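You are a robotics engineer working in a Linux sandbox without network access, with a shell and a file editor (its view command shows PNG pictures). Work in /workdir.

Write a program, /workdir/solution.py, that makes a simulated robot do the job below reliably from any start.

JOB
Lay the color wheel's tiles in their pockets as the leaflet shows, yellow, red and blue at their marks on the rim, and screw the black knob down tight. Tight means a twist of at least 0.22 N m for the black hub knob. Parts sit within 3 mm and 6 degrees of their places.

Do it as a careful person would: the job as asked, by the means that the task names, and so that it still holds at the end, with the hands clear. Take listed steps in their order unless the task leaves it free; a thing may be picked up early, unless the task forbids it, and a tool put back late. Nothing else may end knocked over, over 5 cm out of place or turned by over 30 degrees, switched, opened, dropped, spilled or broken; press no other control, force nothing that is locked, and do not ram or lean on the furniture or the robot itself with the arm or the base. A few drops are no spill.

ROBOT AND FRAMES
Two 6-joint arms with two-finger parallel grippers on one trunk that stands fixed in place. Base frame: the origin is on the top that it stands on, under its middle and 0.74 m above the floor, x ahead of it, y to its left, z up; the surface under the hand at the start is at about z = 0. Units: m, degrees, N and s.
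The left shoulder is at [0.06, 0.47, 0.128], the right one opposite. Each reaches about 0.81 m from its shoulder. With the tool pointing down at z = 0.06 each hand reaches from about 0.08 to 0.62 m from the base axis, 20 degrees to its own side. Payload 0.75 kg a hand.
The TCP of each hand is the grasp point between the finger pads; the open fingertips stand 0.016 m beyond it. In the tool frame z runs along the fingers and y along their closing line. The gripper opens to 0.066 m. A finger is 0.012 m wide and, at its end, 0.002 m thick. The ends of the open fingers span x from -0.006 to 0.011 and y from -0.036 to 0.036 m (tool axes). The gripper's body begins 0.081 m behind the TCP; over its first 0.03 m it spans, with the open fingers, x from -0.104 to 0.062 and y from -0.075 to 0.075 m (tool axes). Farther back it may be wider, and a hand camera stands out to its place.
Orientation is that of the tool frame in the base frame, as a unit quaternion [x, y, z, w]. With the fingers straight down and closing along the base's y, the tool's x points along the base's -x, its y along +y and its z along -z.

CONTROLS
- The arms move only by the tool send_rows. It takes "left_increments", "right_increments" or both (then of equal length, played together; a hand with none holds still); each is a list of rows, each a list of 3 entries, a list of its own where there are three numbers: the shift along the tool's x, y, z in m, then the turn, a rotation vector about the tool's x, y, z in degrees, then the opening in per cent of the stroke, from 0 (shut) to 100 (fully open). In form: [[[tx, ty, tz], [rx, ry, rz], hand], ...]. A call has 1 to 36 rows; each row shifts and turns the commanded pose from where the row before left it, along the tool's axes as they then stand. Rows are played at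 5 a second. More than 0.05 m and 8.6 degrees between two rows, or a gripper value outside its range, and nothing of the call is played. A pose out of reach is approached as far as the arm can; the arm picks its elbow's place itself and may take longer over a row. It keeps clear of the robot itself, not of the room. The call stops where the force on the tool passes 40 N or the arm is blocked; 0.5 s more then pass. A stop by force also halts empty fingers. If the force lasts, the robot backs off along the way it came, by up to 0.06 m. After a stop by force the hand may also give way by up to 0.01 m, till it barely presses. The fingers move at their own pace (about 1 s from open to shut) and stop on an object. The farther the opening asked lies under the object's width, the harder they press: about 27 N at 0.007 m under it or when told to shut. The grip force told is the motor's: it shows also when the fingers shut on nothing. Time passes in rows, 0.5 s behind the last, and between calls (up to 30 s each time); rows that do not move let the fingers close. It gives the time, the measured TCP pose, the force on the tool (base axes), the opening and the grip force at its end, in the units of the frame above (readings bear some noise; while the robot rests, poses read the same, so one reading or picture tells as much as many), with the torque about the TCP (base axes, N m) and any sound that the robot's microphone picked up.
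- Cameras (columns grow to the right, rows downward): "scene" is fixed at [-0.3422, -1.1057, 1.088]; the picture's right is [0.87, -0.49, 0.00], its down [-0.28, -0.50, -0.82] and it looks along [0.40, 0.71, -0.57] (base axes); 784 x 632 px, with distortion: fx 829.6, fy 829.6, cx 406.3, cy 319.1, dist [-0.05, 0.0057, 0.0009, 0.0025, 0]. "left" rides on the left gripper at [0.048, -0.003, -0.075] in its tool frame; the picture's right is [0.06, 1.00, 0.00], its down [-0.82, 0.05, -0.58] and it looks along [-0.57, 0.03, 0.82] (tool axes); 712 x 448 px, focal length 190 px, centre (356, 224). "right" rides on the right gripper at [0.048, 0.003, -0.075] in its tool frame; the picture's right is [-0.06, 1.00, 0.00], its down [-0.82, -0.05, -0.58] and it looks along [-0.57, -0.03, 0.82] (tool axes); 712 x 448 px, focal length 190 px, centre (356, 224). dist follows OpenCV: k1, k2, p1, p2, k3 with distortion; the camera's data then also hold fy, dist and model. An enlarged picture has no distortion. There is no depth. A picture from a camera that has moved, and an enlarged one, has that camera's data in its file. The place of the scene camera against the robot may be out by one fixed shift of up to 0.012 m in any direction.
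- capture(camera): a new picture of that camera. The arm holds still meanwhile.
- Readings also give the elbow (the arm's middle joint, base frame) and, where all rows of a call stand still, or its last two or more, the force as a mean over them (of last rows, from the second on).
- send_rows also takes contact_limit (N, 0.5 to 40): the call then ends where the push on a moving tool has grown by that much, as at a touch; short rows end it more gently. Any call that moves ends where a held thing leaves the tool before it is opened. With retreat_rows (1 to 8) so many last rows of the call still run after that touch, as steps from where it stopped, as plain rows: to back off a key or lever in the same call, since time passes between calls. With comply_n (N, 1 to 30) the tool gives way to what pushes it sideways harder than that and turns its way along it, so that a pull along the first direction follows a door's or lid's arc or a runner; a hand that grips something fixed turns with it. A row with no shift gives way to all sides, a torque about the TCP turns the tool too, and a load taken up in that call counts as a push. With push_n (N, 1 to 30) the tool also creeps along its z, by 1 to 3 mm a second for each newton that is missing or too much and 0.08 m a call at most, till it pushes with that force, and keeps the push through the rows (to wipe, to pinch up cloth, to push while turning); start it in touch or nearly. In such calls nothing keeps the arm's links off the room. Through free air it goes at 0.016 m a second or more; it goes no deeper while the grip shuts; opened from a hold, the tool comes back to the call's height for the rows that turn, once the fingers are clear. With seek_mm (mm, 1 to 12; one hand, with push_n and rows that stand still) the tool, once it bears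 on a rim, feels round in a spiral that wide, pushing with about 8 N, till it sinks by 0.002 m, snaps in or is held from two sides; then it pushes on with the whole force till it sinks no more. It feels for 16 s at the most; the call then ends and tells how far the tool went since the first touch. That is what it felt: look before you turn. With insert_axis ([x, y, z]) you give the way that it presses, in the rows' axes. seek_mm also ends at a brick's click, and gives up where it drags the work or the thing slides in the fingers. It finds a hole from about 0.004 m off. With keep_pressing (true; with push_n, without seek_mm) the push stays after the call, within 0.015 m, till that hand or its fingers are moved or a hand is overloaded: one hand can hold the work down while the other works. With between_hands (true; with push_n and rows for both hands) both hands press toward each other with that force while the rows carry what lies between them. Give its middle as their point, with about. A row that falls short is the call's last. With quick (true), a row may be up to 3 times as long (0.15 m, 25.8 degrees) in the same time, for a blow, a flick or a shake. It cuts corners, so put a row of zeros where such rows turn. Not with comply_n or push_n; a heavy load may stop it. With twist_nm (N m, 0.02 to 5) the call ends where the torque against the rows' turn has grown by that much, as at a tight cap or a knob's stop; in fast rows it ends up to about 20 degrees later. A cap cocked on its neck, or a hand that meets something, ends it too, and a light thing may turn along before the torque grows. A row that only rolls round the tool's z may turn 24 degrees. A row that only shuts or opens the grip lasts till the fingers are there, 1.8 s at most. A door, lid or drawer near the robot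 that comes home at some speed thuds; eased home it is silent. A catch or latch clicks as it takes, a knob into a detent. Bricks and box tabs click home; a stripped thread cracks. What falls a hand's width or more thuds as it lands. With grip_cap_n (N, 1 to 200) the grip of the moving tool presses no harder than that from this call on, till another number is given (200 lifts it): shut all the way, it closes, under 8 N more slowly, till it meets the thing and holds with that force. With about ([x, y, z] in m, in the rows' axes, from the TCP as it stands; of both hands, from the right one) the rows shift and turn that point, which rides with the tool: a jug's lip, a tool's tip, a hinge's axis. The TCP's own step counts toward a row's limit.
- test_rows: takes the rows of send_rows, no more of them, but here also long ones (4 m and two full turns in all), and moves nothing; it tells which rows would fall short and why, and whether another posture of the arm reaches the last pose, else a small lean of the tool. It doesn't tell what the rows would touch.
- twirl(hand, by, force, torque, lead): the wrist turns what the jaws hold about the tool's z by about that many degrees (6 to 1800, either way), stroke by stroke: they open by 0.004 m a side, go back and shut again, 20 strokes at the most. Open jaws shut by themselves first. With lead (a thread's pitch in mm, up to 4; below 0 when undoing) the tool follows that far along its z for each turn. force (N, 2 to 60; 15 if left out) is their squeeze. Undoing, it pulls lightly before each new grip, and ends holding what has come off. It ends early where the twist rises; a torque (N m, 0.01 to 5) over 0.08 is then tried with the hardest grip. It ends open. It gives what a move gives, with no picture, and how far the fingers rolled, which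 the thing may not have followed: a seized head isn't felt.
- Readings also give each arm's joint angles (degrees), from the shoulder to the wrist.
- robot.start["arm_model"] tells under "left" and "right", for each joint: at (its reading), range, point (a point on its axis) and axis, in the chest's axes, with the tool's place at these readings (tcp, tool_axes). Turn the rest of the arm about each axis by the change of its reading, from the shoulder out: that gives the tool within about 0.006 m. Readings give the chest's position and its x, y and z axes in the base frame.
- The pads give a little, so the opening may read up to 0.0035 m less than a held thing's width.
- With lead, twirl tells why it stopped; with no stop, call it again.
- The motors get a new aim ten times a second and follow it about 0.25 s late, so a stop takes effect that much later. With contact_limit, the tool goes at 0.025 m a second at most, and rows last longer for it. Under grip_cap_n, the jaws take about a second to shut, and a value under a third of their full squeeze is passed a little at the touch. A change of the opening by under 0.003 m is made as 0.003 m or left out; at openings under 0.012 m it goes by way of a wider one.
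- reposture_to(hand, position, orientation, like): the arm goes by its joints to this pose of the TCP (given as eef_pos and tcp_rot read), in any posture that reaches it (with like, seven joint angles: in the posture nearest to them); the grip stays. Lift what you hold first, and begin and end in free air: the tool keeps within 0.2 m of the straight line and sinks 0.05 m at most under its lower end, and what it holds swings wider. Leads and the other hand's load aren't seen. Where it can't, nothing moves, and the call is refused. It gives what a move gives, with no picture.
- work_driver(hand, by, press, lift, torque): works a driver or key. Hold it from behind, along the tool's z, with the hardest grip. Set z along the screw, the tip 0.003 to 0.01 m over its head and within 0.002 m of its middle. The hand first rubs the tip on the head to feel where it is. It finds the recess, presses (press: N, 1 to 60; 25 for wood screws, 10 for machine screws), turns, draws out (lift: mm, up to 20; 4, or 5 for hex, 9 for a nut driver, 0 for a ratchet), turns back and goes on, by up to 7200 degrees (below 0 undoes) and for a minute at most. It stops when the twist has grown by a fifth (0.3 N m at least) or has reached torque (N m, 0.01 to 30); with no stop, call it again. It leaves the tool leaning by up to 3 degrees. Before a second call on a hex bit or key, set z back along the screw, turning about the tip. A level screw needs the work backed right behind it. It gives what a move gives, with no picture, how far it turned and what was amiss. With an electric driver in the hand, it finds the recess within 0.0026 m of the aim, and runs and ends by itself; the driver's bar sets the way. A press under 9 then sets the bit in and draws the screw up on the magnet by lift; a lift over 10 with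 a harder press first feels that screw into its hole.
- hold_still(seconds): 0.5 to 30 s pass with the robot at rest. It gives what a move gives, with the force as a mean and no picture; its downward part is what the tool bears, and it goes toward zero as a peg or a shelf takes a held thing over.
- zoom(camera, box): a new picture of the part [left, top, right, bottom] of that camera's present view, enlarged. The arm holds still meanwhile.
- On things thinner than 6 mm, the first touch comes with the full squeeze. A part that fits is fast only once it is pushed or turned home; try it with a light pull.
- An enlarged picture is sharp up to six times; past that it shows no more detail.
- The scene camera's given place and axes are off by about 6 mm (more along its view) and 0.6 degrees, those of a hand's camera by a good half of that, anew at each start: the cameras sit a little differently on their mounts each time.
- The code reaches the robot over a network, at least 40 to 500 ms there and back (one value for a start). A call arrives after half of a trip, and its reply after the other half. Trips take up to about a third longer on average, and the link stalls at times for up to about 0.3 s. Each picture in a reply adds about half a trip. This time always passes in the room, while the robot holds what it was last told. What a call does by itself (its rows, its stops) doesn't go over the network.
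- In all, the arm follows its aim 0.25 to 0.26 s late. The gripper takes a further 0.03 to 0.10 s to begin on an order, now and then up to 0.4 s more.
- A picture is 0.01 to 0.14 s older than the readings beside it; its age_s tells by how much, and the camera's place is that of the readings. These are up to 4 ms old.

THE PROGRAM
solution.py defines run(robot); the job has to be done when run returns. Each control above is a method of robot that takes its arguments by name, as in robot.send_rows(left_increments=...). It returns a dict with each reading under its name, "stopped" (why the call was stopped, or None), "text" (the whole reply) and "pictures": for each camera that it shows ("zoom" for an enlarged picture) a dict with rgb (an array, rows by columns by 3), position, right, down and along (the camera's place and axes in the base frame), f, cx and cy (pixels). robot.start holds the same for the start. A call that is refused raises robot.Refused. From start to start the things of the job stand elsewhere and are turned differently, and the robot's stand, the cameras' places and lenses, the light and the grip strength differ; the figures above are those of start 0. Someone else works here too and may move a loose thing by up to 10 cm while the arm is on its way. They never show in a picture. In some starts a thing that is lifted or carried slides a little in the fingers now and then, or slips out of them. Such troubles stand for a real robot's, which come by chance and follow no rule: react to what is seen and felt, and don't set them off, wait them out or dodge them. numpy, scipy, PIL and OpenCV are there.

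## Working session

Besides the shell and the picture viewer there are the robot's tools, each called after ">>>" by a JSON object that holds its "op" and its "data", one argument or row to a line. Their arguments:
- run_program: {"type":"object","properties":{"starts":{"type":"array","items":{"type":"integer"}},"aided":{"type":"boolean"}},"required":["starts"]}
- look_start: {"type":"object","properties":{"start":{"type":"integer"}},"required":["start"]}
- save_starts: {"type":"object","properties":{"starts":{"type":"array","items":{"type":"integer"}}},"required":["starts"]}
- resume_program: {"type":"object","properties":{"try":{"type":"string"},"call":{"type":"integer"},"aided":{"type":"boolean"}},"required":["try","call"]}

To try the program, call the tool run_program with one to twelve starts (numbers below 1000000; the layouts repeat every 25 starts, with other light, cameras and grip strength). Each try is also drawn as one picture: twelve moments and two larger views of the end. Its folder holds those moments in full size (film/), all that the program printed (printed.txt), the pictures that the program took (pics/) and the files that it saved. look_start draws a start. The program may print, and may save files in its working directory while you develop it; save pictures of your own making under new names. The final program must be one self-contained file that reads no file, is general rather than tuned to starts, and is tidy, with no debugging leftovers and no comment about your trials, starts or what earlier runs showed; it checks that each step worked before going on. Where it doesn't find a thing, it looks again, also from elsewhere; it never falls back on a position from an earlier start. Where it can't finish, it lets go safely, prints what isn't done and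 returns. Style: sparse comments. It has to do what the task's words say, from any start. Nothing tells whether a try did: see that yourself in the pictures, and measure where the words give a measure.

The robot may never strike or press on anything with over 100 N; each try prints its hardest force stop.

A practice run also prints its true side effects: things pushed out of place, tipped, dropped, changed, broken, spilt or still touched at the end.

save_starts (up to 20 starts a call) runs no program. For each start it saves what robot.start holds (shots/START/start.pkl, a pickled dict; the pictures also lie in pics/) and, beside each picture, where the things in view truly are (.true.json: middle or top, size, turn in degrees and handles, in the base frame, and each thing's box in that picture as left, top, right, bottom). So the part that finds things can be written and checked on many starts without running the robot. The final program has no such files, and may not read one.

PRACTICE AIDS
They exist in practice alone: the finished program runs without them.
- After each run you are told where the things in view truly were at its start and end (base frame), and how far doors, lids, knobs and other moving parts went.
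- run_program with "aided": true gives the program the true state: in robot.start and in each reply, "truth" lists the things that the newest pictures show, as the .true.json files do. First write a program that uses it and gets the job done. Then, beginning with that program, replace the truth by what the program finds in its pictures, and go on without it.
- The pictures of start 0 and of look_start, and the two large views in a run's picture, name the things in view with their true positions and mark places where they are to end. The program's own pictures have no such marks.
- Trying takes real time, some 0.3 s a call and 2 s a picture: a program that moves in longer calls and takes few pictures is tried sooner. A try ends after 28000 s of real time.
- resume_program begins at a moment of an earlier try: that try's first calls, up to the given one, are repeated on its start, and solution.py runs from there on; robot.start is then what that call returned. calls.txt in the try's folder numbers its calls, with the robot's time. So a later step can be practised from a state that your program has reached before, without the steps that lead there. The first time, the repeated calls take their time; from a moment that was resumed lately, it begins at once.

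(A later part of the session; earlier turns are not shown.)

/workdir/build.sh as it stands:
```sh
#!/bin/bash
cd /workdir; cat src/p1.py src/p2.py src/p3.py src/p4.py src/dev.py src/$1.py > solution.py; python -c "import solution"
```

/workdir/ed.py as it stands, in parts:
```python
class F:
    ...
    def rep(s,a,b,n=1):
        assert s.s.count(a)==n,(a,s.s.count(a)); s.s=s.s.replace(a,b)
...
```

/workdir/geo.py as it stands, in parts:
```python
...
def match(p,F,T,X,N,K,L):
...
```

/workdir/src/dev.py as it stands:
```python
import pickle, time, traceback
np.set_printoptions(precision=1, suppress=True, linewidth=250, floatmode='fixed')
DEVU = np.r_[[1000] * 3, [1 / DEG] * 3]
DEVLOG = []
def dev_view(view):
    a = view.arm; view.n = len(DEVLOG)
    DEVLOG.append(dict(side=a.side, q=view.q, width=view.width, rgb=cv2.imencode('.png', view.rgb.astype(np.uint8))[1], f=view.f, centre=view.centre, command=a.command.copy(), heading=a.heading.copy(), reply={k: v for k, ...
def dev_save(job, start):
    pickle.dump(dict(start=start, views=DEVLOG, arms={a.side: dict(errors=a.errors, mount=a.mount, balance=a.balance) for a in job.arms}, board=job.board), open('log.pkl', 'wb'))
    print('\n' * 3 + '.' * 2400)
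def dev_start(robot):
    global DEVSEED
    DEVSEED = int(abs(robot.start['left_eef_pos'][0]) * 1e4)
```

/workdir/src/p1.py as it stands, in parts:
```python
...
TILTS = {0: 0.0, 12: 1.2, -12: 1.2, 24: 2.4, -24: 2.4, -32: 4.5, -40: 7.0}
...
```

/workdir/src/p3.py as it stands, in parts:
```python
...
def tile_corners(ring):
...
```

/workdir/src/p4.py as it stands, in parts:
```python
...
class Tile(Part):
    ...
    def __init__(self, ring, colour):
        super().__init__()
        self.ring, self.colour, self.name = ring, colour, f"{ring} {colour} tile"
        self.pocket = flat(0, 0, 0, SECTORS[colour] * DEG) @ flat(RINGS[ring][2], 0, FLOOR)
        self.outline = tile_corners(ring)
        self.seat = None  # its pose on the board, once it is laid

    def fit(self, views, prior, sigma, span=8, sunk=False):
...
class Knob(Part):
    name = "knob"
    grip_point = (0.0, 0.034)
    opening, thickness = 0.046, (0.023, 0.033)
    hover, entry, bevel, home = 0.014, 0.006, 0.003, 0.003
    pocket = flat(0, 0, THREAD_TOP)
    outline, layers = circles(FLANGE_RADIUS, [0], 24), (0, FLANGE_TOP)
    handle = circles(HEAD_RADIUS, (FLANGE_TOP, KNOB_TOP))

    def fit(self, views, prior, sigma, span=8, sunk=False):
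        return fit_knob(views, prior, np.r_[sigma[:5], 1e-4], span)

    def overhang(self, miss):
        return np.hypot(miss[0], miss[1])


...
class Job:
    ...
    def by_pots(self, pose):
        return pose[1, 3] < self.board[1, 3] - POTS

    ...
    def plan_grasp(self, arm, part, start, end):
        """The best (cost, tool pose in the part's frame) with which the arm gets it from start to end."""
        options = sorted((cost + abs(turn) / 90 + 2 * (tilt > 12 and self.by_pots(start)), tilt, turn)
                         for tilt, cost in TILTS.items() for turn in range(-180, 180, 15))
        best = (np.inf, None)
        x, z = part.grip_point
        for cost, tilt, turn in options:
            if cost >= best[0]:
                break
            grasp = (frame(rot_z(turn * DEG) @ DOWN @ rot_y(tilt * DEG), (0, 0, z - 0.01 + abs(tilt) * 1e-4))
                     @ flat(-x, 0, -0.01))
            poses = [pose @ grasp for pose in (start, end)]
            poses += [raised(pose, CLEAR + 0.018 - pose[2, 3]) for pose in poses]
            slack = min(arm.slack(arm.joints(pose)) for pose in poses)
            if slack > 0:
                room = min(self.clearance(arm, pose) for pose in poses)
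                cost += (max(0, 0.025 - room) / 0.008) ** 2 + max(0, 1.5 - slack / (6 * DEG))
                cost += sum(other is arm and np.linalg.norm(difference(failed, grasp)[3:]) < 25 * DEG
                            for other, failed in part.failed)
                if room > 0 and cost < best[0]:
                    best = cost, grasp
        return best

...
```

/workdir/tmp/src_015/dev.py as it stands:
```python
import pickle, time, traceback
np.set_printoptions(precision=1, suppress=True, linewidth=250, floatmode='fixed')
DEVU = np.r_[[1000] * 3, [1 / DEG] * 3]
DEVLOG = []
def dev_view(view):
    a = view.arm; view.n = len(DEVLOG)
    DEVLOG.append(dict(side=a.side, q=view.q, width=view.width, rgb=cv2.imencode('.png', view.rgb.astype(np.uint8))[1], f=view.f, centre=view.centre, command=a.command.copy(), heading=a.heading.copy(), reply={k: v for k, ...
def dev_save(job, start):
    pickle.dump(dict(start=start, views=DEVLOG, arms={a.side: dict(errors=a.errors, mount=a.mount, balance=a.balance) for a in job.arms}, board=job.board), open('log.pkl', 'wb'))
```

View /workdir/tmp/a.png

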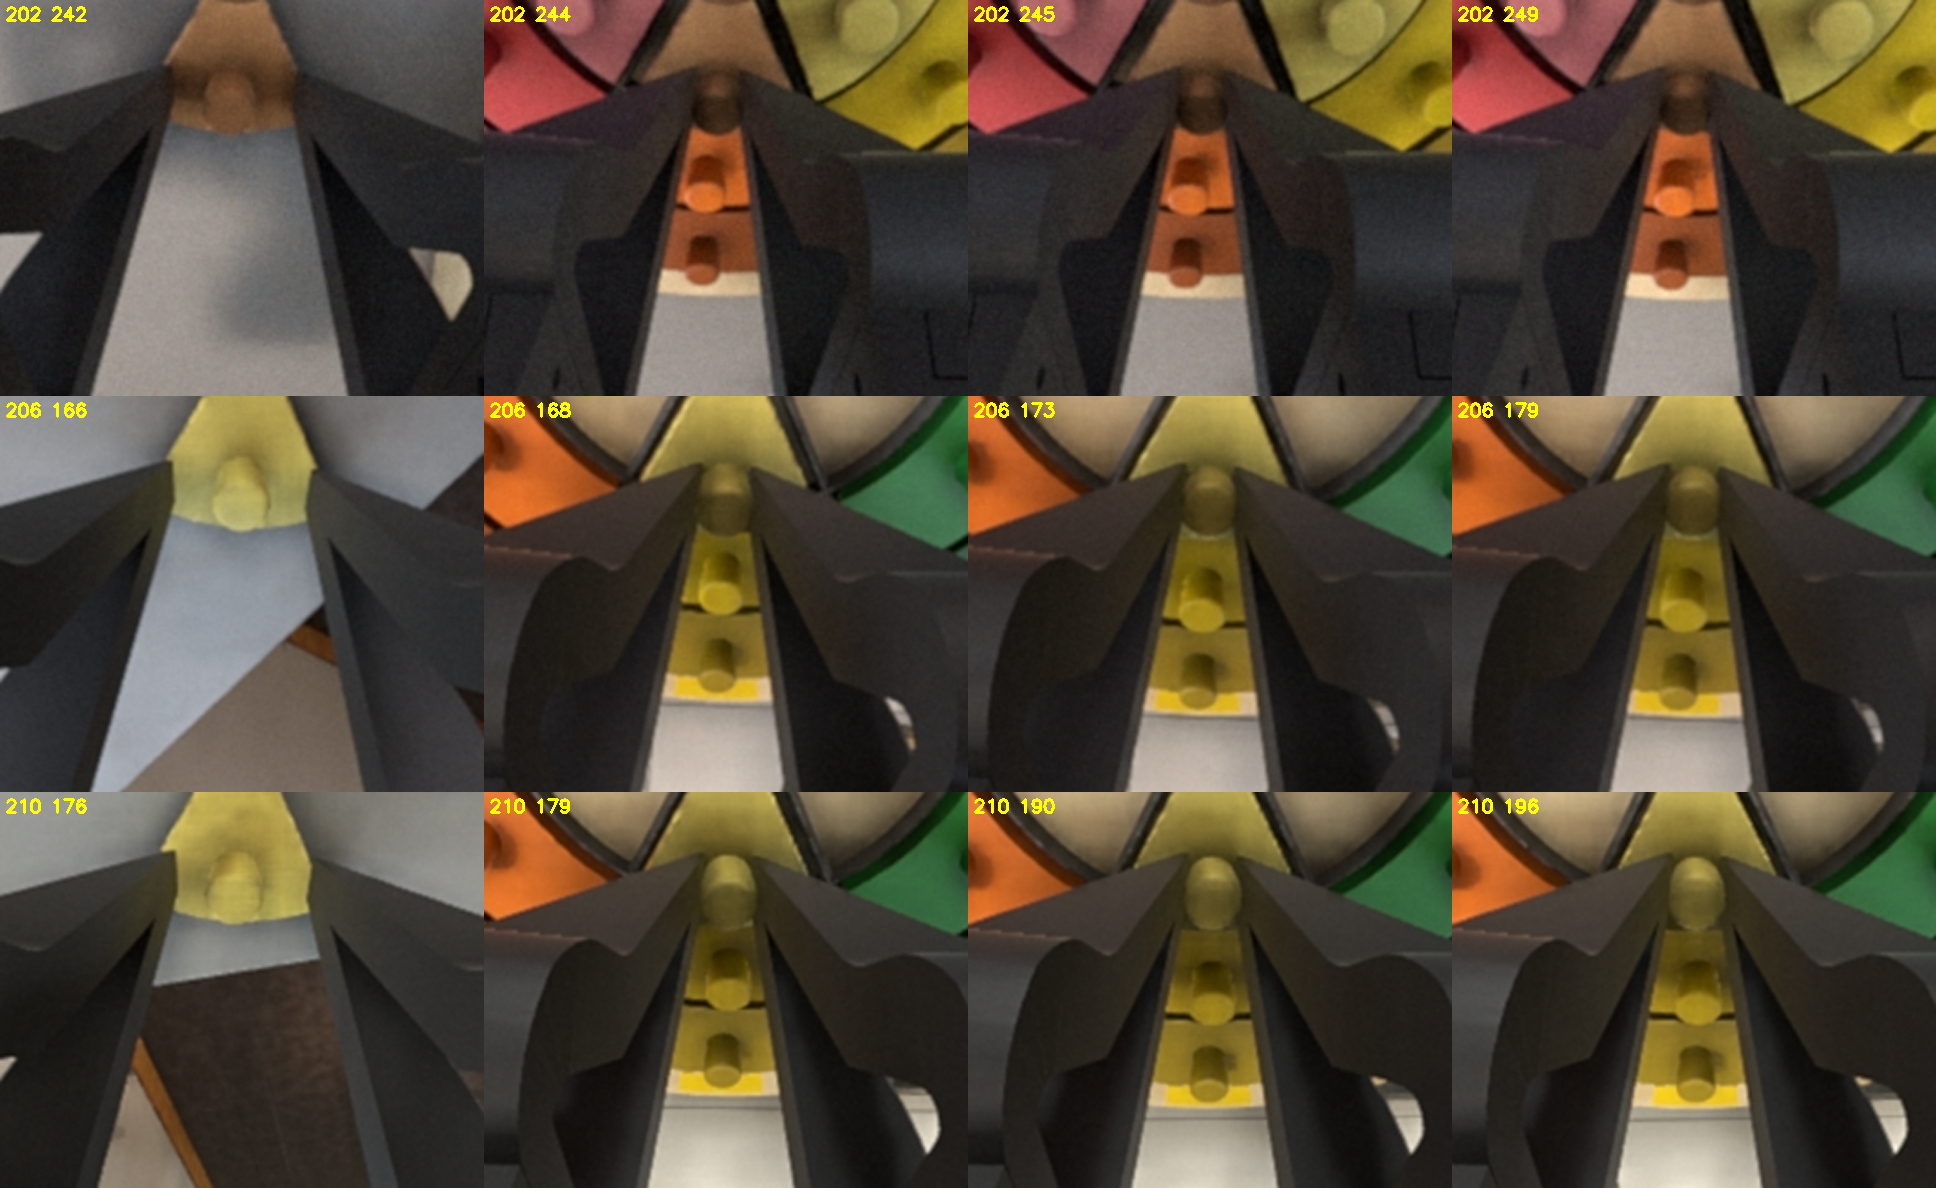

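```bash
cd /workdir && cat > t17.py <<'E'
import re,sys,glob,numpy as np,collections
np.set_printoptions(precision=2,suppress=True,linewidth=200)
runs=[r for a in sys.argv[1:] for r in sorted(glob.glob(f'/workdir/runs/{a}*'))]
S=collections.defaultdict(list)
def vecs(l): return [np.array([float(x) for x in re.findall(r'-?\d+\.\d',m)]) for m in re.findall(r'\[([^\]]*)\]',l)]
for r in runs:
    L=open(r+'/printed.txt').read().split('\n');key=None;cur=[]
    for l in L:
        m=re.match(r'(\w+) (\w+) tile (\w+) [\d.]+ turn (-?\d+) tilt (\d+)',l)
        if m: key=(m[1],abs(int(m[4])) if abs(int(m[4]))<=60 else 90,int(m[5])>0);cur=[];continue
        if l.startswith('knob '): key=None
        if key is None: continue
        if l.startswith(' set') and l.count('|')==2:
            w=l.split();cur.append((int(w[3]),vecs(l),int(w[6])))
        elif (l.startswith(' seat') or l.startswith('Trying')) and cur:
            ok=l.startswith(' seat')
            seat=vecs(l)[0] if ok else np.full(6,np.nan)
            S[key].append(np.r_[len(cur),sum(c[0]==1 for c in cur),sum(c[0]>0 for c in cur),ok,cur[0][2],cur[0][1][0][[0,2,4]],cur[1][1][0][[0,2,4]] if len(cur)>1 else [np.nan]*3,(seat-cur[-1][1][-1])[[0,1]],seat[0],cur[-1][1][-1][[0,2]]]);cur=[]
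print('n | looks descents pushes ok pts | first x z ty | second x z ty | seat-miss x y | seat x | miss x z')
for k in sorted(S):
    v=np.array(S[k]);print(k,len(v),np.nanmean(v,0),'1st ok %.2f'%(v[:,1]==1).mean())
E
python t17.py 017_ 018_ 019_ 023_
```

```text
n | looks descents pushes ok pts | first x z ty | second x z ty | seat-miss x y | seat x | miss x z
('bright', 0, False) 119 [ 4.63  1.19  1.26  0.99 53.69 -0.14  0.32  0.3  -0.07  0.05  0.06  0.18  0.04  0.03 -0.14  0.97] 1st ok 0.86
('bright', 0, True) 12 [ 8.    1.92  2.08  0.83 56.42 -0.2   0.73  0.56  0.12 -0.38 -0.41  0.18  0.02  0.13 -0.08  1.49] 1st ok 0.83
('bright', 15, False) 3 [ 3.    1.    1.    1.   50.   -0.23  0.37  1.13 -0.2  -0.07 -0.47 -0.07 -0.03  0.17  0.23  0.93] 1st ok 1.00
('bright', 15, True) 1 [ 3.   1.   1.   1.  52.   0.1  0.9 -0.7 -0.1 -0.6  0.4  0.1  0.1  0.5  0.4  0.2] 1st ok 1.00
('bright', 30, False) 8 [ 7.88  1.12  1.38  0.75 46.5  -0.46  0.44  0.2  -0.02  0.14  0.03  0.15 -0.08  0.12 -0.33  2.64] 1st ok 0.62
('bright', 30, True) 11 [ 4.45  1.09  1.18  1.   48.82 -0.03  0.65  0.34 -0.19  0.21 -0.14  0.24 -0.09  0.23 -0.01  0.77] 1st ok 0.91
('bright', 45, False) 1 [ 3.   1.   1.   1.  44.  -0.1  0.2  0.4 -0.1  0.8 -0.4 -0.1  0.2  0.4  0.5  0.9] 1st ok 1.00
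('bright', 45, True) 9 [ 3.78  1.    1.    1.   44.   -0.24  0.21  0.1  -0.17  0.1  -0.24  0.12 -0.04  0.02 -0.1   0.73] 1st ok 1.00
('bright', 60, False) 7 [ 7.71  1.29  1.57  0.71 40.71 -0.09  0.07  0.07 -0.39  0.57  0.7  -0.32 -0.06  0.14  0.1   1.43] 1st ok 0.57
('bright', 90, False) 15 [ 5.    0.93  1.    0.93 42.27  0.14  0.11 -0.03  0.01  0.09  0.01 -0.24  0.   -0.    0.19  1.67] 1st ok 0.93
('bright', 90, True) 2 [ 5.    1.    1.5   1.   40.5   0.    0.1  -0.05 -0.05  0.4   0.15 -0.35  0.65 -0.05  0.3   0.4 ] 1st ok 1.00
('dark', 0, False) 141 [ 4.21  1.11  1.17  1.   70.52 -0.08 -0.14  0.93 -0.15  0.12  0.17  0.17 -0.07  0.12 -0.05  0.63] 1st ok 0.91
('dark', 0, True) 8 [ 4.62  1.12  1.25  1.   72.88  0.1  -0.01  0.49 -0.14  0.06 -0.06  0.04 -0.01 -0.17 -0.21  0.75] 1st ok 0.88
('dark', 15, False) 2 [ 4.5   1.5   1.5   1.   68.5   1.4  -0.2  -0.1  -0.2   0.25  0.4   0.15 -0.2  -0.15 -0.3   1.2 ] 1st ok 0.50
('dark', 30, False) 9 [ 4.    0.89  0.89  0.89 62.44  0.39 -0.46  0.1  -0.07  0.11 -0.2  -0.19  0.1  -0.25 -0.66  1.01] 1st ok 0.89
('dark', 45, False) 8 [ 4.88  1.12  1.12  1.   56.25  0.08  0.01  0.8  -0.06  0.05 -0.04 -0.26  0.   -0.58 -0.31  1.05] 1st ok 0.88
('dark', 45, True) 2 [ 3.5   1.    1.    1.   61.5  -0.1  -0.35  0.15 -0.15  0.1  -0.35 -0.25  0.1   0.1   0.35  0.25] 1st ok 1.00
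('dark', 60, False) 2 [ 1.    0.    0.    0.   52.   -0.25  0.15  0.05   nan   nan   nan   nan   nan   nan -6.25  3.25] 1st ok 0.00
('dark', 90, False) 8 [ 5.75  1.    1.12  0.75 57.62  0.04 -0.02  0.28 -0.03  0.39  0.17  0.18 -0.28  0.18 -0.65  1.48] 1st ok 0.62
('dark', 90, True) 4 [ 4.5   1.    1.25  1.   52.25  0.6   0.2  -0.1   0.2   0.47  0.17  0.17  0.3   0.1  -0.08  0.3 ] 1st ok 1.00
('light', 0, False) 110 [ 7.93  1.89  3.06  0.95 28.49 -0.41  0.97  0.48 -0.06  0.24  0.15  0.48 -0.06 -0.11 -0.56  1.59] 1st ok 0.60
('light', 0, True) 11 [ 5.73  1.27  1.36  1.   31.64 -0.24  0.3  -0.17 -0.12  0.16  0.08  0.24 -0.01 -0.15 -0.38  0.29] 1st ok 0.91
('light', 15, False) 12 [ 4.33  1.08  1.08  1.   30.42 -0.14  0.45  0.19 -0.07  0.18  0.08  0.08 -0.01 -0.18 -0.27  0.54] 1st ok 0.92
('light', 15, True) 5 [ 4.4   1.2   1.6   1.   29.8  -0.6   0.58 -0.26  0.1  -0.16  0.1   0.24  0.06  0.1  -0.14  1.22] 1st ok 0.80
('light', 30, False) 6 [ 4.5   1.    1.17  1.   31.67  0.05 -0.02  0.02 -0.1   0.22  0.08 -0.02  0.03 -0.28 -0.27  0.48] 1st ok 1.00
('light', 30, True) 3 [ 3.67  1.    1.    1.   32.    0.37 -0.23 -0.03 -0.1   0.2  -0.1   0.03 -0.23 -0.17 -0.2   0.57] 1st ok 1.00
('light', 45, False) 4 [ 4.25  1.    1.    1.   31.75 -0.47 -0.02 -0.12 -0.15  0.17 -0.1   0.2   0.08  0.42  0.22  0.42] 1st ok 1.00
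('light', 45, True) 9 [ 4.11  1.11  1.11  1.   32.56 -0.64  0.53 -0.1  -0.03  0.12  0.   -0.16 -0.07 -0.28 -0.12  0.7 ] 1st ok 0.89
('light', 60, False) 1 [ 3.   1.   1.   1.  31.  -0.2 -0.8 -0.1 -0.2  0.6  0.   0.  -0.2 -0.9 -0.9  0.3] 1st ok 1.00
('light', 60, True) 4 [ 4.    1.    1.5   1.   33.   -0.75  0.47  0.   -0.07  0.17  0.03 -0.08 -0.08 -0.02  0.05  0.43] 1st ok 1.00
('light', 90, False) 14 [ 4.29  1.07  1.21  1.   29.   -0.41 -0.2   0.    0.08  0.11  0.08  0.03 -0.03 -0.14 -0.17  0.76] 1st ok 0.93
('light', 90, True) 6 [ 5.    1.17  1.17  1.   30.5  -0.65  0.33 -0.05 -0.07  0.05  0.02 -0.23  0.12  0.05  0.28  0.4 ] 1st ok 0.83/workdir/t17.py:21: RuntimeWarning: Mean of empty slice
  v=np.array(S[k]);print(k,len(v),np.nanmean(v,0),'1st ok %.2f'%(v[:,1]==1).mean())
```

```bash
cd /workdir && python t17.py 019_ 023_ 2>/dev/null | cut -c1-70,118-; python st.py 023_ | tail -40
```

```text
n | looks descents pushes ok pts | first x z ty | second x z ty | seat
('bright', 0, False) 79 [ 4.38  1.15  1.25  1.   53.32 -0.12  0.34  0..9 ] 1st ok 0.89
('bright', 0, True) 9 [ 7.    1.67  1.78  0.89 56.33 -0.13  0.61  0.586] 1st ok 0.89
('bright', 15, False) 2 [ 3.    1.    1.    1.   50.5  -0.4   0.5   1..85] 1st ok 1.00
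('bright', 15, True) 1 [ 3.   1.   1.   1.  52.   0.1  0.9 -0.7 -0.1 -
('bright', 30, False) 3 [ 5.    1.    1.67  1.   45.67  0.03 -0.63  0..43] 1st ok 1.00
('bright', 30, True) 7 [ 4.57  1.14  1.14  1.   48.71  0.    0.91 -0.074] 1st ok 0.86
('bright', 45, False) 1 [ 3.   1.   1.   1.  44.  -0.1  0.2  0.4 -0.1 
('bright', 45, True) 5 [ 3.2   1.    1.    1.   44.2  -0.58  0.26 -0.058] 1st ok 1.00
('bright', 60, False) 3 [ 3.67  1.    1.    1.   40.33  0.4  -0.07  0..1 ] 1st ok 1.00
('bright', 90, False) 10 [ 4.1   1.    1.1   1.   41.7   0.08 -0.09 -00.61] 1st ok 1.00
('bright', 90, True) 2 [ 5.    1.    1.5   1.   40.5   0.    0.1  -0.04 ] 1st ok 1.00
('dark', 0, False) 95 [ 4.17  1.07  1.15  1.   70.05 -0.09 -0.15  0.859] 1st ok 0.93
('dark', 0, True) 6 [ 4.33  1.    1.17  1.   72.33  0.07  0.    0.4  - 1st ok 1.00
('dark', 15, False) 1 [ 6.   2.   2.   1.  67.   1.2 -0.2 -0.3 -0.3  0
('dark', 30, False) 6 [ 4.33  1.    1.    1.   62.33  0.6  -0.72 -0.05 ] 1st ok 1.00
('dark', 45, False) 5 [ 4.2   1.2   1.2   1.   55.2  -0.26 -0.04  0.94 ] 1st ok 0.80
('dark', 45, True) 1 [ 3.   1.   1.   1.  60.  -0.4 -0.5  0.3  0.   0.
('dark', 90, False) 5 [ 3.8   1.    1.2   1.   57.6   0.1   0.04  0.3 8] 1st ok 1.00
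('dark', 90, True) 1 [ 4.   1.   1.   1.  52.   0.3  0.5 -0.1  0.  -0.
('light', 0, False) 76 [ 7.63  1.82  3.04  0.96 28.13 -0.45  1.07  0.565] 1st ok 0.62
('light', 0, True) 5 [ 5.    1.    1.2   1.   30.6  -0.1   0.36 -0.24 ] 1st ok 1.00
('light', 15, False) 6 [ 4.17  1.    1.    1.   30.   -0.27  0.28  0.16 ] 1st ok 1.00
('light', 15, True) 3 [ 3.33  1.    1.    1.   29.67 -0.6   1.03 -0.237] 1st ok 1.00
('light', 30, False) 4 [ 4.    1.    1.25  1.   32.   -0.02  0.07  0.062] 1st ok 1.00
('light', 30, True) 2 [ 3.5   1.    1.    1.   31.5   0.35  0.1  -0.05 ] 1st ok 1.00
('light', 45, False) 3 [ 4.33  1.    1.    1.   31.67 -0.6   0.13 -0.25 ] 1st ok 1.00
('light', 45, True) 7 [ 4.14  1.14  1.14  1.   32.43 -0.54  0.4  -0.133] 1st ok 0.86
('light', 60, False) 1 [ 3.   1.   1.   1.  31.  -0.2 -0.8 -0.1 -0.2  
('light', 60, True) 2 [ 3.5   1.    1.    1.   32.   -0.5   0.5  -0.1 5] 1st ok 1.00
('light', 90, False) 10 [ 4.6   1.1   1.3   1.   27.8  -0.28 -0.31 -0..83] 1st ok 0.90
('light', 90, True) 4 [ 5.25  1.25  1.25  1.   31.25 -0.6   0.45 -0.028] 1st ok 0.75
== 023_start200
== 023_start201
   169 tight route -10.1 [177, 25]
   173 tight route -4.5 [25, 176]
== 023_start202
   122 Trying again: the bright yellow tile is not where it was.
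   328 Trying again: the light orange tile did not go down.
== 023_start203
   196 tight route -5.6 [197, 24]
   200 tight route -2.3 [25, 161]
== 023_start204
== 023_start205
   95 Trying again: the dark orange tile is not where it was.
== 023_start206
   242 Trying again: the light yellow tile did not go down.
== 023_start207
== 023_start208
== 023_start209
== 023_start210
   198 tight route -4.1 [33, 162]
   247 Trying again: the light yellow tile did not go down.
== 023_start211
S 216 looks 4.8 max 21; descents 1.21; first ok 0.88; pushes 1.50
seat 216 share [0.44 0.74 0.82 0.99] overhang [0.4 0.7 0.9 1.6]
inspect 233 share [0.   0.   0.95 1.  ] overhang [0.4 0.7 1.  1.3]
down overhang [0.5 0.9 1.5] h [-2.7  0.1  0.7  1.7  3.9] share [0.75 0.88 0.97]
```

```bash
cd /workdir && sed -n 116,132p runs/023_start202/printed.txt | cut -c1-180; echo; sed -n 91,103p runs/023_start205/printed.txt | cut -c1-180; echo; sed -n 166,180p runs/023_start201/printed.txt | cut -c1-180; python st.py 019_ | head -30
```

```text
 set S 1 0 91 0.96 53 [-0.3 -0.2  0.3 -0.0  0.1 -0.4] | 0.82 384 [-0.2  0.1 -0.1 -0.0] | [-2.2  0.7  3.0  0.3  0.5 -0.2] 2.4 h 9.6
 set S 2 0 92 1.00 53 [-0.4 -0.2  0.2 -0.2  0.0 -0.6] | 0.82 370 [ 0.3 -0.0 -0.2  0.1] | [ 0.6 -1.0  3.0 -0.3 -0.3  0.0] 1.0 h 9.1
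 set S 2 1 93 0.94 53 [-0.5 -0.1  0.4 -0.5  0.5 -0.5] | 0.85 333 [-0.0 -0.1 -0.3 -0.0] | [ 0.1 -0.3  1.1 -0.6  0.3  0.1] 0.3 h 1.0
 seat bright red tile 94 0.97 70 [ 0.4  0.3  0.3  0.0 -0.0  0.3] 0.4
bright yellow tile left 0.0 turn 0 tilt 0 [459.7 341.9   0.0] None t 388.9
 pick 95 0.00 73 [0.0 0.0 0.0 0.0 0.0 0.0] [ 0.3  0.0 -0.2 -0.0 -0.1 -0.2]
Trying again: the bright yellow tile is not where it was.
 search 97
 search 98
 flat 1.00
bright yellow tile left 0.3 turn -30 tilt 0 [472.4 411.3   0.0] None t 408.1
 pick 99 0.97 73 [-0.4 -0.2  1.8 -0.1  0.0 -0.2] [-0.7  1.5  1.2  0.0 -0.1 -0.5]
 pick 100 1.00 50 [-0.1  0.2 -0.1  0.0  0.0  0.2] [-2.5  0.0 -0.5 -0.0  0.0  0.1]
 pick 101 1.00 45 [-0.3 -0.2 -0.1  0.0  0.0 -0.1] [-1.0 -1.0 -0.3 -0.1 -0.4  0.1]
 width 0.0104 33.0 [ 0.6  0.3 -0.4  0.2  0.2 -0.1]
 set S 0 0 102 0.98 46 [-0.1  0.4 -0.8  0.7 -0.4  6.0] | 0.94 457 [ 0.4 -0.2 -0.1  0.1] | [-6.4  7.0  3.4  3.7  2.5  5.4] 11.5 h 37.2
 set S 0 0 103 0.94 47 [-0.2  0.1  0.0  0.3 -0.3 -0.1] | 0.88 387 [-0.3  0.4 -0.1 -0.0] | [-0.1  1.4  3.0  0.0 -0.6  0.2] 1.4 h 7.7

 seat dark purple tile 74 0.89 89 [ 0.3 -0.3  0.5  0.0 -0.0 -0.0] 0.4
dark orange tile left 0.0 turn 0 tilt 0 [359.9 480.2   0.0] None t 327.4
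 pick 75 1.00 92 [-1.0 -1.5 -1.5 -0.0  0.1 -0.2] [-0.4  0.9 -0.9  0.1  0.1 -0.3]
 pick 76 0.00 73 [0.0 0.0 0.0 0.0 0.0 0.0] [-1.2 -0.2  0.3  0.0  0.2 -0.2]
Trying again: the dark orange tile is not where it was.
 search 78
 search 79
 flat 0.99
dark orange tile left 0.3 turn -30 tilt 0 [445.8 499.8   0.0] None t 352.1
 pick 80 1.00 80 [-0.7 -0.5 -1.8 -0.0  0.0 -0.2] [ 1.6  0.9 -2.4 -0.1 -0.0 -0.3]
 pick 81 1.00 59 [-0.1 -0.1 -0.2 -0.1  0.1  0.0] [ 1.6 -0.1  0.5 -0.2 -0.0  0.0]
 width 0.0106 32.7 [-0.4 -0.2  0.5 -0.1 -0.0  0.0]
 set S 0 0 82 0.98 63 [ 0.3 -0.1 -0.3 -0.2  0.4  0.0] | 0.78 221 [ 0.2 -0.1  0.2 -0.0] | [-7.3 -2.9  3.2 -0.9  4.4  0.0] 7.9 h 36.4

 set S 2 1 133 0.93 28 [-0.2  0.0  0.1 -0.3  0.4  0.2] | 0.78 430 [ 0.0  0.0  0.6 -0.0] | [ 0.1  0.5  0.5  0.2 -0.3  0.4] 0.5 h 0.6
 seat light blue tile 134 1.00 53 [ 0.0  0.6  0.3 -0.0 -0.0  0.4] 0.6
light red tile left 1.4 turn -15 tilt 12 [  92.2 -133.9    0.0] None t 614.6
tight route -10.1 [177, 25]
 pick 135 1.00 55 [ 0.2 -0.2  0.6 -0.0 -0.0 -0.5] [-0.0  3.6  3.6  0.1 -0.4 -0.6]
 pick 136 1.00 30 [ 0.3  0.4  0.0 -0.0  0.0  0.1] [-0.6 -0.7  1.8 -0.1 -0.2 -0.0]
 width 0.0104 28.2 [-0.6 -0.3  0.2 -0.1  0.1 -0.1]
tight route -4.5 [25, 176]
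 set S 0 0 137 0.97 30 [ 0.0 -0.3  1.4 -0.2  0.3  0.1] | 0.93 635 [ 0.0  0.3  0.6 -0.1] | [-4.0 -5.7  3.6 -4.1  2.5 -0.0] 7.0 h 38.8
 set S 0 0 138 1.00 30 [ 0.1  0.1 -0.0 -0.0  0.1  0.1] | 0.83 520 [-0.2 -0.2  0.8 -0.0] | [ 0.7  0.1  3.1 -0.0 -0.1 -0.4] 0.8 h 9.3
 set S 0 1 139 0.97 30 [ 0.1  0.1  0.1 -0.5  0.6  0.5] | 0.80 495 [ 0.1 -0.1  0.9  0.0] | [-0.2 -0.4  0.7 -0.3  0.5 -0.1] 0.5 h 0.6
 seat light red tile 140 1.00 44 [-0.1 -0.5  0.1 -0.0 -0.0  0.2] 0.5
light yellow tile left 2.7 turn 30 tilt 24 [146.4 361.7   0.0] None t 648.5
 pick 141 1.00 55 [ 0.6 -0.5  0.8 -0.0 -0.0  0.1] [-0.1  0.6  0.8  0.2 -0.2  0.0]
 pick 142 1.00 40 [ 0.0  0.0  0.2 -0.0 -0.0 -0.1] [-0.0  1.3 -0.3 -0.3 -0.0 -0.1]
== 019_start105
   33  board? 0.13 264 29
   34 Trying again: the board was lost from view.
   44  board? 0.12 281 38
   45 Trying again: the board was lost from view.
   55  board? 0.08 318 46
== 019_start108
   160 Trying again: the bright green tile did not go down.
   167 Trying again: the bright green tile is not where it was.
== 019_start111
== 019_start115
   31 Trying again: the dark blue tile is not where it was.
== 019_start116
   100 Trying again: the dark orange tile is not where it was.
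== 019_start117
   79 Trying again: the dark purple tile is not where it was.
== 019_start139
   114 Trying again: the bright green tile is not where it was.
== 019_start143
   20 missing ['light orange tile']
   177 !! 613.7 left hand out of reach, approached as far as the arm can row 34 (row 34: the arm would meet the robot's body; short by 0.005 m and 0.0 degrees) [0.3, 3.8, 1.0] 0.0659
   178 Trying again: the left arm did not get there (out of reach).
S 145 looks 4.8 max 18; descents 1.20; first ok 0.85; pushes 1.46
seat 145 share [0.5  0.74 0.82 0.99] overhang [0.4  0.7  1.42 2.  ]
inspect 177 share [0.   0.   0.93 1.  ] overhang [0.5  0.8  1.59 2.  ]
down overhang [0.5 0.9 1.2] h [-1.5  0.2  0.7  1.6  3.7] share [0.7  0.83 0.97]
```

```bash
cd /workdir && cat > e1.py <<'E'
from ed import *
with F('p4') as f:
    f.rep('''        self.outline = tile_corners(ring)
        self.seat = None''','''        self.outline = tile_corners(ring)
        self.best_turn = 30 if ring == "light" else 0  # the fingers then hide least of it
        self.seat = None''')
    f.rep('''    name = "knob"
''','''    name, best_turn = "knob", 0
''')
    f.rep('''        options = sorted((cost + abs(turn) / 90 + 2 * (tilt > 12 and self.by_pots(start)), tilt, turn)
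                         for tilt, cost in TILTS.items() for turn in range(-180, 180, 15))''',
'''        over_pots = self.by_pots(start)
        options = sorted((cost + abs(abs(turn) - part.best_turn) / 90 + 2 * (tilt > 12 and over_pots), tilt, turn)
                         for tilt, cost in TILTS.items() for turn in range(-180, 180, 15))''')
E
python e1.py && ./build.sh x0 && cat ed.py
```

```text
class F:
    def __init__(s,n): s.p=f'/workdir/src/{n}.py'; s.s=open(s.p).read()
    def __enter__(s): return s
    def __exit__(s,t,*a):
        if t is None: open(s.p,'w').write(s.s)
    def rep(s,a,b,n=1):
        assert s.s.count(a)==n,(a,s.s.count(a)); s.s=s.s.replace(a,b)
    def between(s,a,b,new):
        i=s.s.index(a);j=s.s.index(b,i); s.s=s.s[:i]+new+s.s[j:]
```

>>> {"op": "run_program", "data": {
  "starts": [212,213,214,215,216,217,218,219,220,221,222,223]
}}

```text
start 212: the program ran to its end; ended at 1234 s after 569 calls; force stops 0; side effects: none; picture: runs/024_start212/film.png
truly, at the start (base frame, m): round wheel board middle [0.382, 0.144, 0.023], turned -90.0 degrees; light yellow tile middle [0.279, 0.489, 0.012], turned -140.0 degrees; light orange tile middle [0.133, 0.035, 0.012], turned -71.0 degrees; light red tile middle [0.146, -0.197, 0.012], turned -91.0 degrees; light purple tile middle [0.174, 0.198, 0.012], turned -114.0 degrees; light blue tile middle [0.262, -0.065, 0.012], turned -101.0 degrees; light green tile middle [0.123, 0.342, 0.012], turned -12.0 degrees; bright yellow tile middle [0.407, 0.339, 0.012], turned -86.0 degrees; bright orange tile middle [0.504, -0.075, 0.012], turned -96.0 degrees; bright red tile middle [0.345, 0.348, 0.012], turned -99.0 degrees; bright purple tile middle [0.324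, -0.056, 0.012], turned -85.0 degrees; bright blue tile middle [0.579, 0.352, 0.012], turned -93.0 degrees; bright green tile middle [0.422, -0.047, 0.012], turned 34.0 degrees; dark yellow tile middle [0.426, -0.165, 0.012], turned -94.0 degrees; dark orange tile middle [0.358, 0.476, 0.012], turned 90.0 degrees; dark red tile middle [0.517, 0.44, 0.012], turned 0.0 degrees
truly, at the end (base frame, m): round wheel board middle [0.378, 0.147, 0.023], turned -91.0 degrees; light yellow tile middle [0.41, 0.145, 0.032], turned -91.0 degrees; light orange tile middle [0.393, 0.119, 0.032], turned -151.0 degrees; light red tile middle [0.36, 0.119, 0.032], turned 149.0 degrees; light purple tile middle [0.345, 0.147, 0.032], turned 89.0 degrees; light blue tile middle [0.362, 0.175, 0.032], turned 29.0 degrees; light green tile middle [0.394, 0.174, 0.032], turned -32.0 degrees; bright yellow tile middle [0.443, 0.145, 0.032], turned -91.0 degrees; bright orange tile middle [0.409, 0.089, 0.032], turned -152.0 degrees; bright red tile middle [0.343, 0.091, 0.032], turned 148.0 degrees; bright purple tile middle [0.312, 0.149, 0.032], turned 89.0 degrees; bright blue tile middle [0.346, 0.205, 0.032], turned 29.0 degrees; bright green tile middle [0.412, 0.203, 0.032], turned -31.0 degrees; dark yellow tile middle [0.476, 0.144, 0.032], turned -92.0 degrees; dark orange tile middle [0.424, 0.06, 0.032], turned -152.0 degrees; dark red tile middle [0.326, 0.063, 0.032], turned 149.0 degrees
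0.0281
 tighten 0.48 -69.9 -68.0 0.0281
 knob 211 0.91 55 [ 0.1 -0.1 28.6 -0.8  0.6 -0.0]
Done.



.............................................................................................................................................................................................................................................................................................................................................................................................................................................................................................................................................................................................................................................................................................................................................................................................................................................................................................................................................................................................................................................................................................................................................................................................................................................................................................................................................................................................................................................................................................................................................................................................................................................................................................................................................................................................................................................................................................................................................................................................................................................................................................................................................................................................................................................................................................................................................................................................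...................................................................................................

start 213: the program ran to its end; ended at 1206 s after 582 calls; force stops 0; side effects: none; picture: runs/024_start213/film.png
truly, at the start (base frame, m): round wheel board middle [0.36, 0.156, 0.023], turned -90.0 degrees; light yellow tile middle [0.224, 0.487, 0.012], turned 73.0 degrees; light orange tile middle [0.226, -0.043, 0.012], turned -118.0 degrees; light red tile middle [0.174, -0.238, 0.012], turned -107.0 degrees; light purple tile middle [0.186, 0.277, 0.012], turned -98.0 degrees; light blue tile middle [0.245, -0.129, 0.012], turned -13.0 degrees; light green tile middle [0.221, 0.354, 0.012], turned -111.0 degrees; bright yellow tile middle [0.42, 0.376, 0.012], turned -101.0 degrees; bright orange tile middle [0.502, -0.086, 0.012], turned -79.0 degrees; bright red tile middle [0.331, 0.368, 0.012], turned -80.0 degrees; bright purple tile middle [0.33, -0.045, 0.012], turned -104.0 degrees; bright blue tile middle [0.505, 0.351, 0.012], turned -85.0 degrees; bright green tile middle [0.423, -0.046, 0.012], turned -85.0 degrees; dark yellow tile middle [0.428, -0.193, 0.012], turned -79.0 degrees; dark orange tile middle [0.333, 0.486, 0.012], turned -96.0 degrees; dark red tile middle [0.617, 0.457, 0.012], turned 113.0 degrees
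truly, at the end (base frame, m): round wheel board middle [0.356, 0.161, 0.023], turned -89.0 degrees; light yellow tile middle [0.388, 0.162, 0.032], turned -89.0 degrees; light orange tile middle [0.372, 0.133, 0.032], turned -149.0 degrees; light red tile middle [0.34, 0.132, 0.032], turned 151.0 degrees; light purple tile middle [0.323, 0.161, 0.032], turned 91.0 degrees; light blue tile middle [0.339, 0.189, 0.032], turned 32.0 degrees; light green tile middle [0.371, 0.189, 0.032], turned -29.0 degrees; bright yellow tile middle [0.421, 0.162, 0.032], turned -89.0 degrees; bright orange tile middle [0.39, 0.105, 0.032], turned -149.0 degrees; bright red tile middle [0.324, 0.103, 0.032], turned 151.0 degrees; bright purple tile middle [0.29, 0.16, 0.032], turned 91.0 degrees; bright blue tile middle [0.321, 0.217, 0.032], turned 31.0 degrees; bright green tile middle [0.387, 0.219, 0.032], turned -29.0 degrees; dark yellow tile middle [0.454, 0.163, 0.032], turned -89.0 degrees; dark orange tile middle [0.406, 0.077, 0.032], turned -149.0 degrees; dark red tile middle [0.308, 0.075, 0.032], turned 151.0 degrees
0.0288
 tighten 0.50 -68.6 -67.1 0.0288
 knob 215 0.84 55 [ 0.4 -0.1 28.3 -0.8  0.2 -0.0]
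Done.



.......................................................................................................................................................................................................................................................................................................................................................................................................................................................................................................................................................................................................................................................................................................................................................................................................................................................................................................................................................................................................................................................................................................................................................................................................................................................................................................................................................................................................................................................................................................................................................................................................................................................................................................................................................................................................................................................................................................................................................................................................................................................................................................................................................................................................................................................................................................................................................................................................................................................................................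.........

start 214: the program ran to its end; ended at 905 s after 462 calls; force stops 0; side effects: none; picture: runs/024_start214/film.png
truly, at the start (base frame, m): round wheel board middle [0.371, 0.338, 0.023], turned -90.0 degrees; light yellow tile middle [0.158, 0.617, 0.012], turned -140.0 degrees; light orange tile middle [0.148, 0.195, 0.012], turned -90.0 degrees; light red tile middle [0.182, -0.01, 0.012], turned -130.0 degrees; light purple tile middle [0.193, 0.419, 0.012], turned -100.0 degrees; light blue tile middle [0.225, 0.121, 0.012], turned -95.0 degrees; light green tile middle [0.24, 0.544, 0.012], turned -117.0 degrees; bright yellow tile middle [0.419, 0.543, 0.012], turned 76.0 degrees; bright orange tile middle [0.503, 0.127, 0.012], turned 72.0 degrees; bright red tile middle [0.331, 0.553, 0.012], turned -94.0 degrees; bright purple tile middle [0.327, 0.115, 0.012], turned 103.0 degrees; bright blue tile middle [0.489, 0.54, 0.012], turned -86.0 degrees; bright green tile middle [0.42, 0.138, 0.012], turned -95.0 degrees; dark yellow tile middle [0.466, -0.02, 0.012], turned -79.0 degrees; dark orange tile middle [0.33, 0.72, 0.012], turned 102.0 degrees; dark red tile middle [0.587, 0.612, 0.012], turned -120.0 degrees
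truly, at the end (base frame, m): round wheel board middle [0.364, 0.342, 0.023], turned -93.0 degrees; light yellow tile middle [0.397, 0.34, 0.032], turned -93.0 degrees; light orange tile middle [0.379, 0.313, 0.032], turned -153.0 degrees; light red tile middle [0.347, 0.314, 0.032], turned 148.0 degrees; light purple tile middle [0.332, 0.344, 0.032], turned 87.0 degrees; light blue tile middle [0.349, 0.371, 0.032], turned 28.0 degrees; light green tile middle [0.381, 0.369, 0.032], turned -33.0 degrees; bright yellow tile middle [0.43, 0.338, 0.032], turned -93.0 degrees; bright orange tile middle [0.395, 0.283, 0.032], turned -153.0 degrees; bright red tile middle [0.329, 0.286, 0.032], turned 147.0 degrees; bright purple tile middle [0.298, 0.345, 0.032], turned 87.0 degrees; bright blue tile middle [0.334, 0.4, 0.032], turned 27.0 degrees; bright green tile middle [0.399, 0.398, 0.032], turned -33.0 degrees; dark yellow tile middle [0.463, 0.337, 0.032], turned -93.0 degrees; dark orange tile middle [0.41, 0.254, 0.032], turned -153.0 degrees; dark red tile middle [0.311, 0.259, 0.032], turned 147.0 degrees
5 0.027
 tighten 0.47 -54.4 -52.0 0.027
 knob 170 0.89 54 [-0.1  0.0 28.7 -0.7  0.4 -0.0]
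Done.



.......................................................................................................................................................................................................................................................................................................................................................................................................................................................................................................................................................................................................................................................................................................................................................................................................................................................................................................................................................................................................................................................................................................................................................................................................................................................................................................................................................................................................................................................................................................................................................................................................................................................................................................................................................................................................................................................................................................................................................................................................................................................................................................................................................................................................................................................................................................................................................................................................................................................................................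.........

start 215: the program ran to its end; ended at 1230 s after 570 calls; force stops 0; side effects: none; picture: runs/024_start215/film.png
truly, at the start (base frame, m): round wheel board middle [0.392, 0.193, 0.023], turned -93.0 degrees; light yellow tile middle [0.194, 0.562, 0.012], turned 3.0 degrees; light orange tile middle [0.194, 0.077, 0.012], turned -116.0 degrees; light red tile middle [0.187, -0.125, 0.012], turned -104.0 degrees; light purple tile middle [0.207, 0.38, 0.012], turned 6.0 degrees; light blue tile middle [0.256, -0.063, 0.012], turned 147.0 degrees; light green tile middle [0.281, 0.393, 0.012], turned -123.0 degrees; bright yellow tile middle [0.404, 0.401, 0.012], turned -96.0 degrees; bright orange tile middle [0.525, -0.075, 0.012], turned -167.0 degrees; bright red tile middle [0.342, 0.402, 0.012], turned -90.0 degrees; bright purple tile middle [0.328, -0.012, 0.012], turned -88.0 degrees; bright blue tile middle [0.481, 0.398, 0.012], turned -102.0 degrees; bright green tile middle [0.393, -0.012, 0.012], turned -82.0 degrees; dark yellow tile middle [0.429, -0.135, 0.012], turned -98.0 degrees; dark orange tile middle [0.344, 0.52, 0.012], turned -90.0 degrees; dark red tile middle [0.628, 0.519, 0.012], turned -46.0 degrees
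truly, at the end (base frame, m): round wheel board middle [0.381, 0.203, 0.023], turned -98.0 degrees; light yellow tile middle [0.413, 0.198, 0.032], turned -98.0 degrees; light orange tile middle [0.393, 0.173, 0.032], turned -158.0 degrees; light red tile middle [0.361, 0.177, 0.032], turned 142.0 degrees; light purple tile middle [0.349, 0.207, 0.032], turned 81.0 degrees; light blue tile middle [0.368, 0.233, 0.032], turned 23.0 degrees; light green tile middle [0.401, 0.228, 0.032], turned -38.0 degrees; bright yellow tile middle [0.446, 0.193, 0.032], turned -98.0 degrees; bright orange tile middle [0.406, 0.142, 0.032], turned -158.0 degrees; bright red tile middle [0.341, 0.15, 0.032], turned 142.0 degrees; bright purple tile middle [0.316, 0.211, 0.032], turned 82.0 degrees; bright blue tile middle [0.356, 0.264, 0.032], turned 22.0 degrees; bright green tile middle [0.422, 0.255, 0.032], turned -38.0 degrees; dark yellow tile middle [0.478, 0.189, 0.032], turned -98.0 degrees; dark orange tile middle [0.418, 0.112, 0.032], turned -158.0 degrees; dark red tile middle [0.321, 0.125, 0.032], turned 142.0 degrees
0.0286
 tighten 0.48 -67.3 -65.0 0.0286
 knob 217 0.81 53 [ 0.2  0.1 28.3 -0.9  0.3  0.0]
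Done.



.......................................................................................................................................................................................................................................................................................................................................................................................................................................................................................................................................................................................................................................................................................................................................................................................................................................................................................................................................................................................................................................................................................................................................................................................................................................................................................................................................................................................................................................................................................................................................................................................................................................................................................................................................................................................................................................................................................................................................................................................................................................................................................................................................................................................................................................................................................................................................................................................................................................................................................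.........

start 216: the program ran to its end; ended at 912 s after 501 calls; force stops 0; side effects: none; picture: runs/024_start216/film.png
truly, at the start (base frame, m): round wheel board middle [0.382, 0.252, 0.023], turned -91.0 degrees; light yellow tile middle [0.157, 0.581, 0.012], turned -149.0 degrees; light orange tile middle [0.258, 0.071, 0.012], turned -96.0 degrees; light red tile middle [0.199, -0.057, 0.012], turned -66.0 degrees; light purple tile middle [0.281, 0.44, 0.012], turned -95.0 degrees; light blue tile middle [0.183, 0.021, 0.012], turned -97.0 degrees; light green tile middle [0.203, 0.496, 0.012], turned 118.0 degrees; bright yellow tile middle [0.426, 0.488, 0.012], turned -84.0 degrees; bright orange tile middle [0.502, 0.056, 0.012], turned -90.0 degrees; bright red tile middle [0.364, 0.448, 0.012], turned -92.0 degrees; bright purple tile middle [0.338, 0.049, 0.012], turned 51.0 degrees; bright blue tile middle [0.496, 0.452, 0.012], turned -90.0 degrees; bright green tile middle [0.418, 0.037, 0.012], turned -85.0 degrees; dark yellow tile middle [0.423, -0.091, 0.012], turned -89.0 degrees; dark orange tile middle [0.337, 0.569, 0.012], turned -80.0 degrees; dark red tile middle [0.619, 0.561, 0.012], turned 4.0 degrees
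truly, at the end (base frame, m): round wheel board middle [0.374, 0.261, 0.023], turned -95.0 degrees; light yellow tile middle [0.406, 0.258, 0.032], turned -95.0 degrees; light orange tile middle [0.388, 0.232, 0.032], turned -156.0 degrees; light red tile middle [0.355, 0.234, 0.032], turned 145.0 degrees; light purple tile middle [0.342, 0.264, 0.032], turned 85.0 degrees; light blue tile middle [0.36, 0.29, 0.032], turned 25.0 degrees; light green tile middle [0.392, 0.288, 0.032], turned -35.0 degrees; bright yellow tile middle [0.44, 0.255, 0.032], turned -95.0 degrees; bright orange tile middle [0.402, 0.201, 0.032], turned -156.0 degrees; bright red tile middle [0.336, 0.207, 0.032], turned 145.0 degrees; bright purple tile middle [0.309, 0.267, 0.032], turned 85.0 degrees; bright blue tile middle [0.347, 0.321, 0.032], turned 25.0 degrees; bright green tile middle [0.412, 0.315, 0.032], turned -35.0 degrees; dark yellow tile middle [0.472, 0.252, 0.032], turned -95.0 degrees; dark orange tile middle [0.416, 0.171, 0.032], turned -155.0 degrees; dark red tile middle [0.318, 0.18, 0.032], turned 145.0 degrees
8 0.027
 tighten 0.49 -66.1 -64.3 0.027
 knob 185 0.81 54 [ 0.3 -0.3 28.0 -0.8 -0.2  0.0]
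Done.



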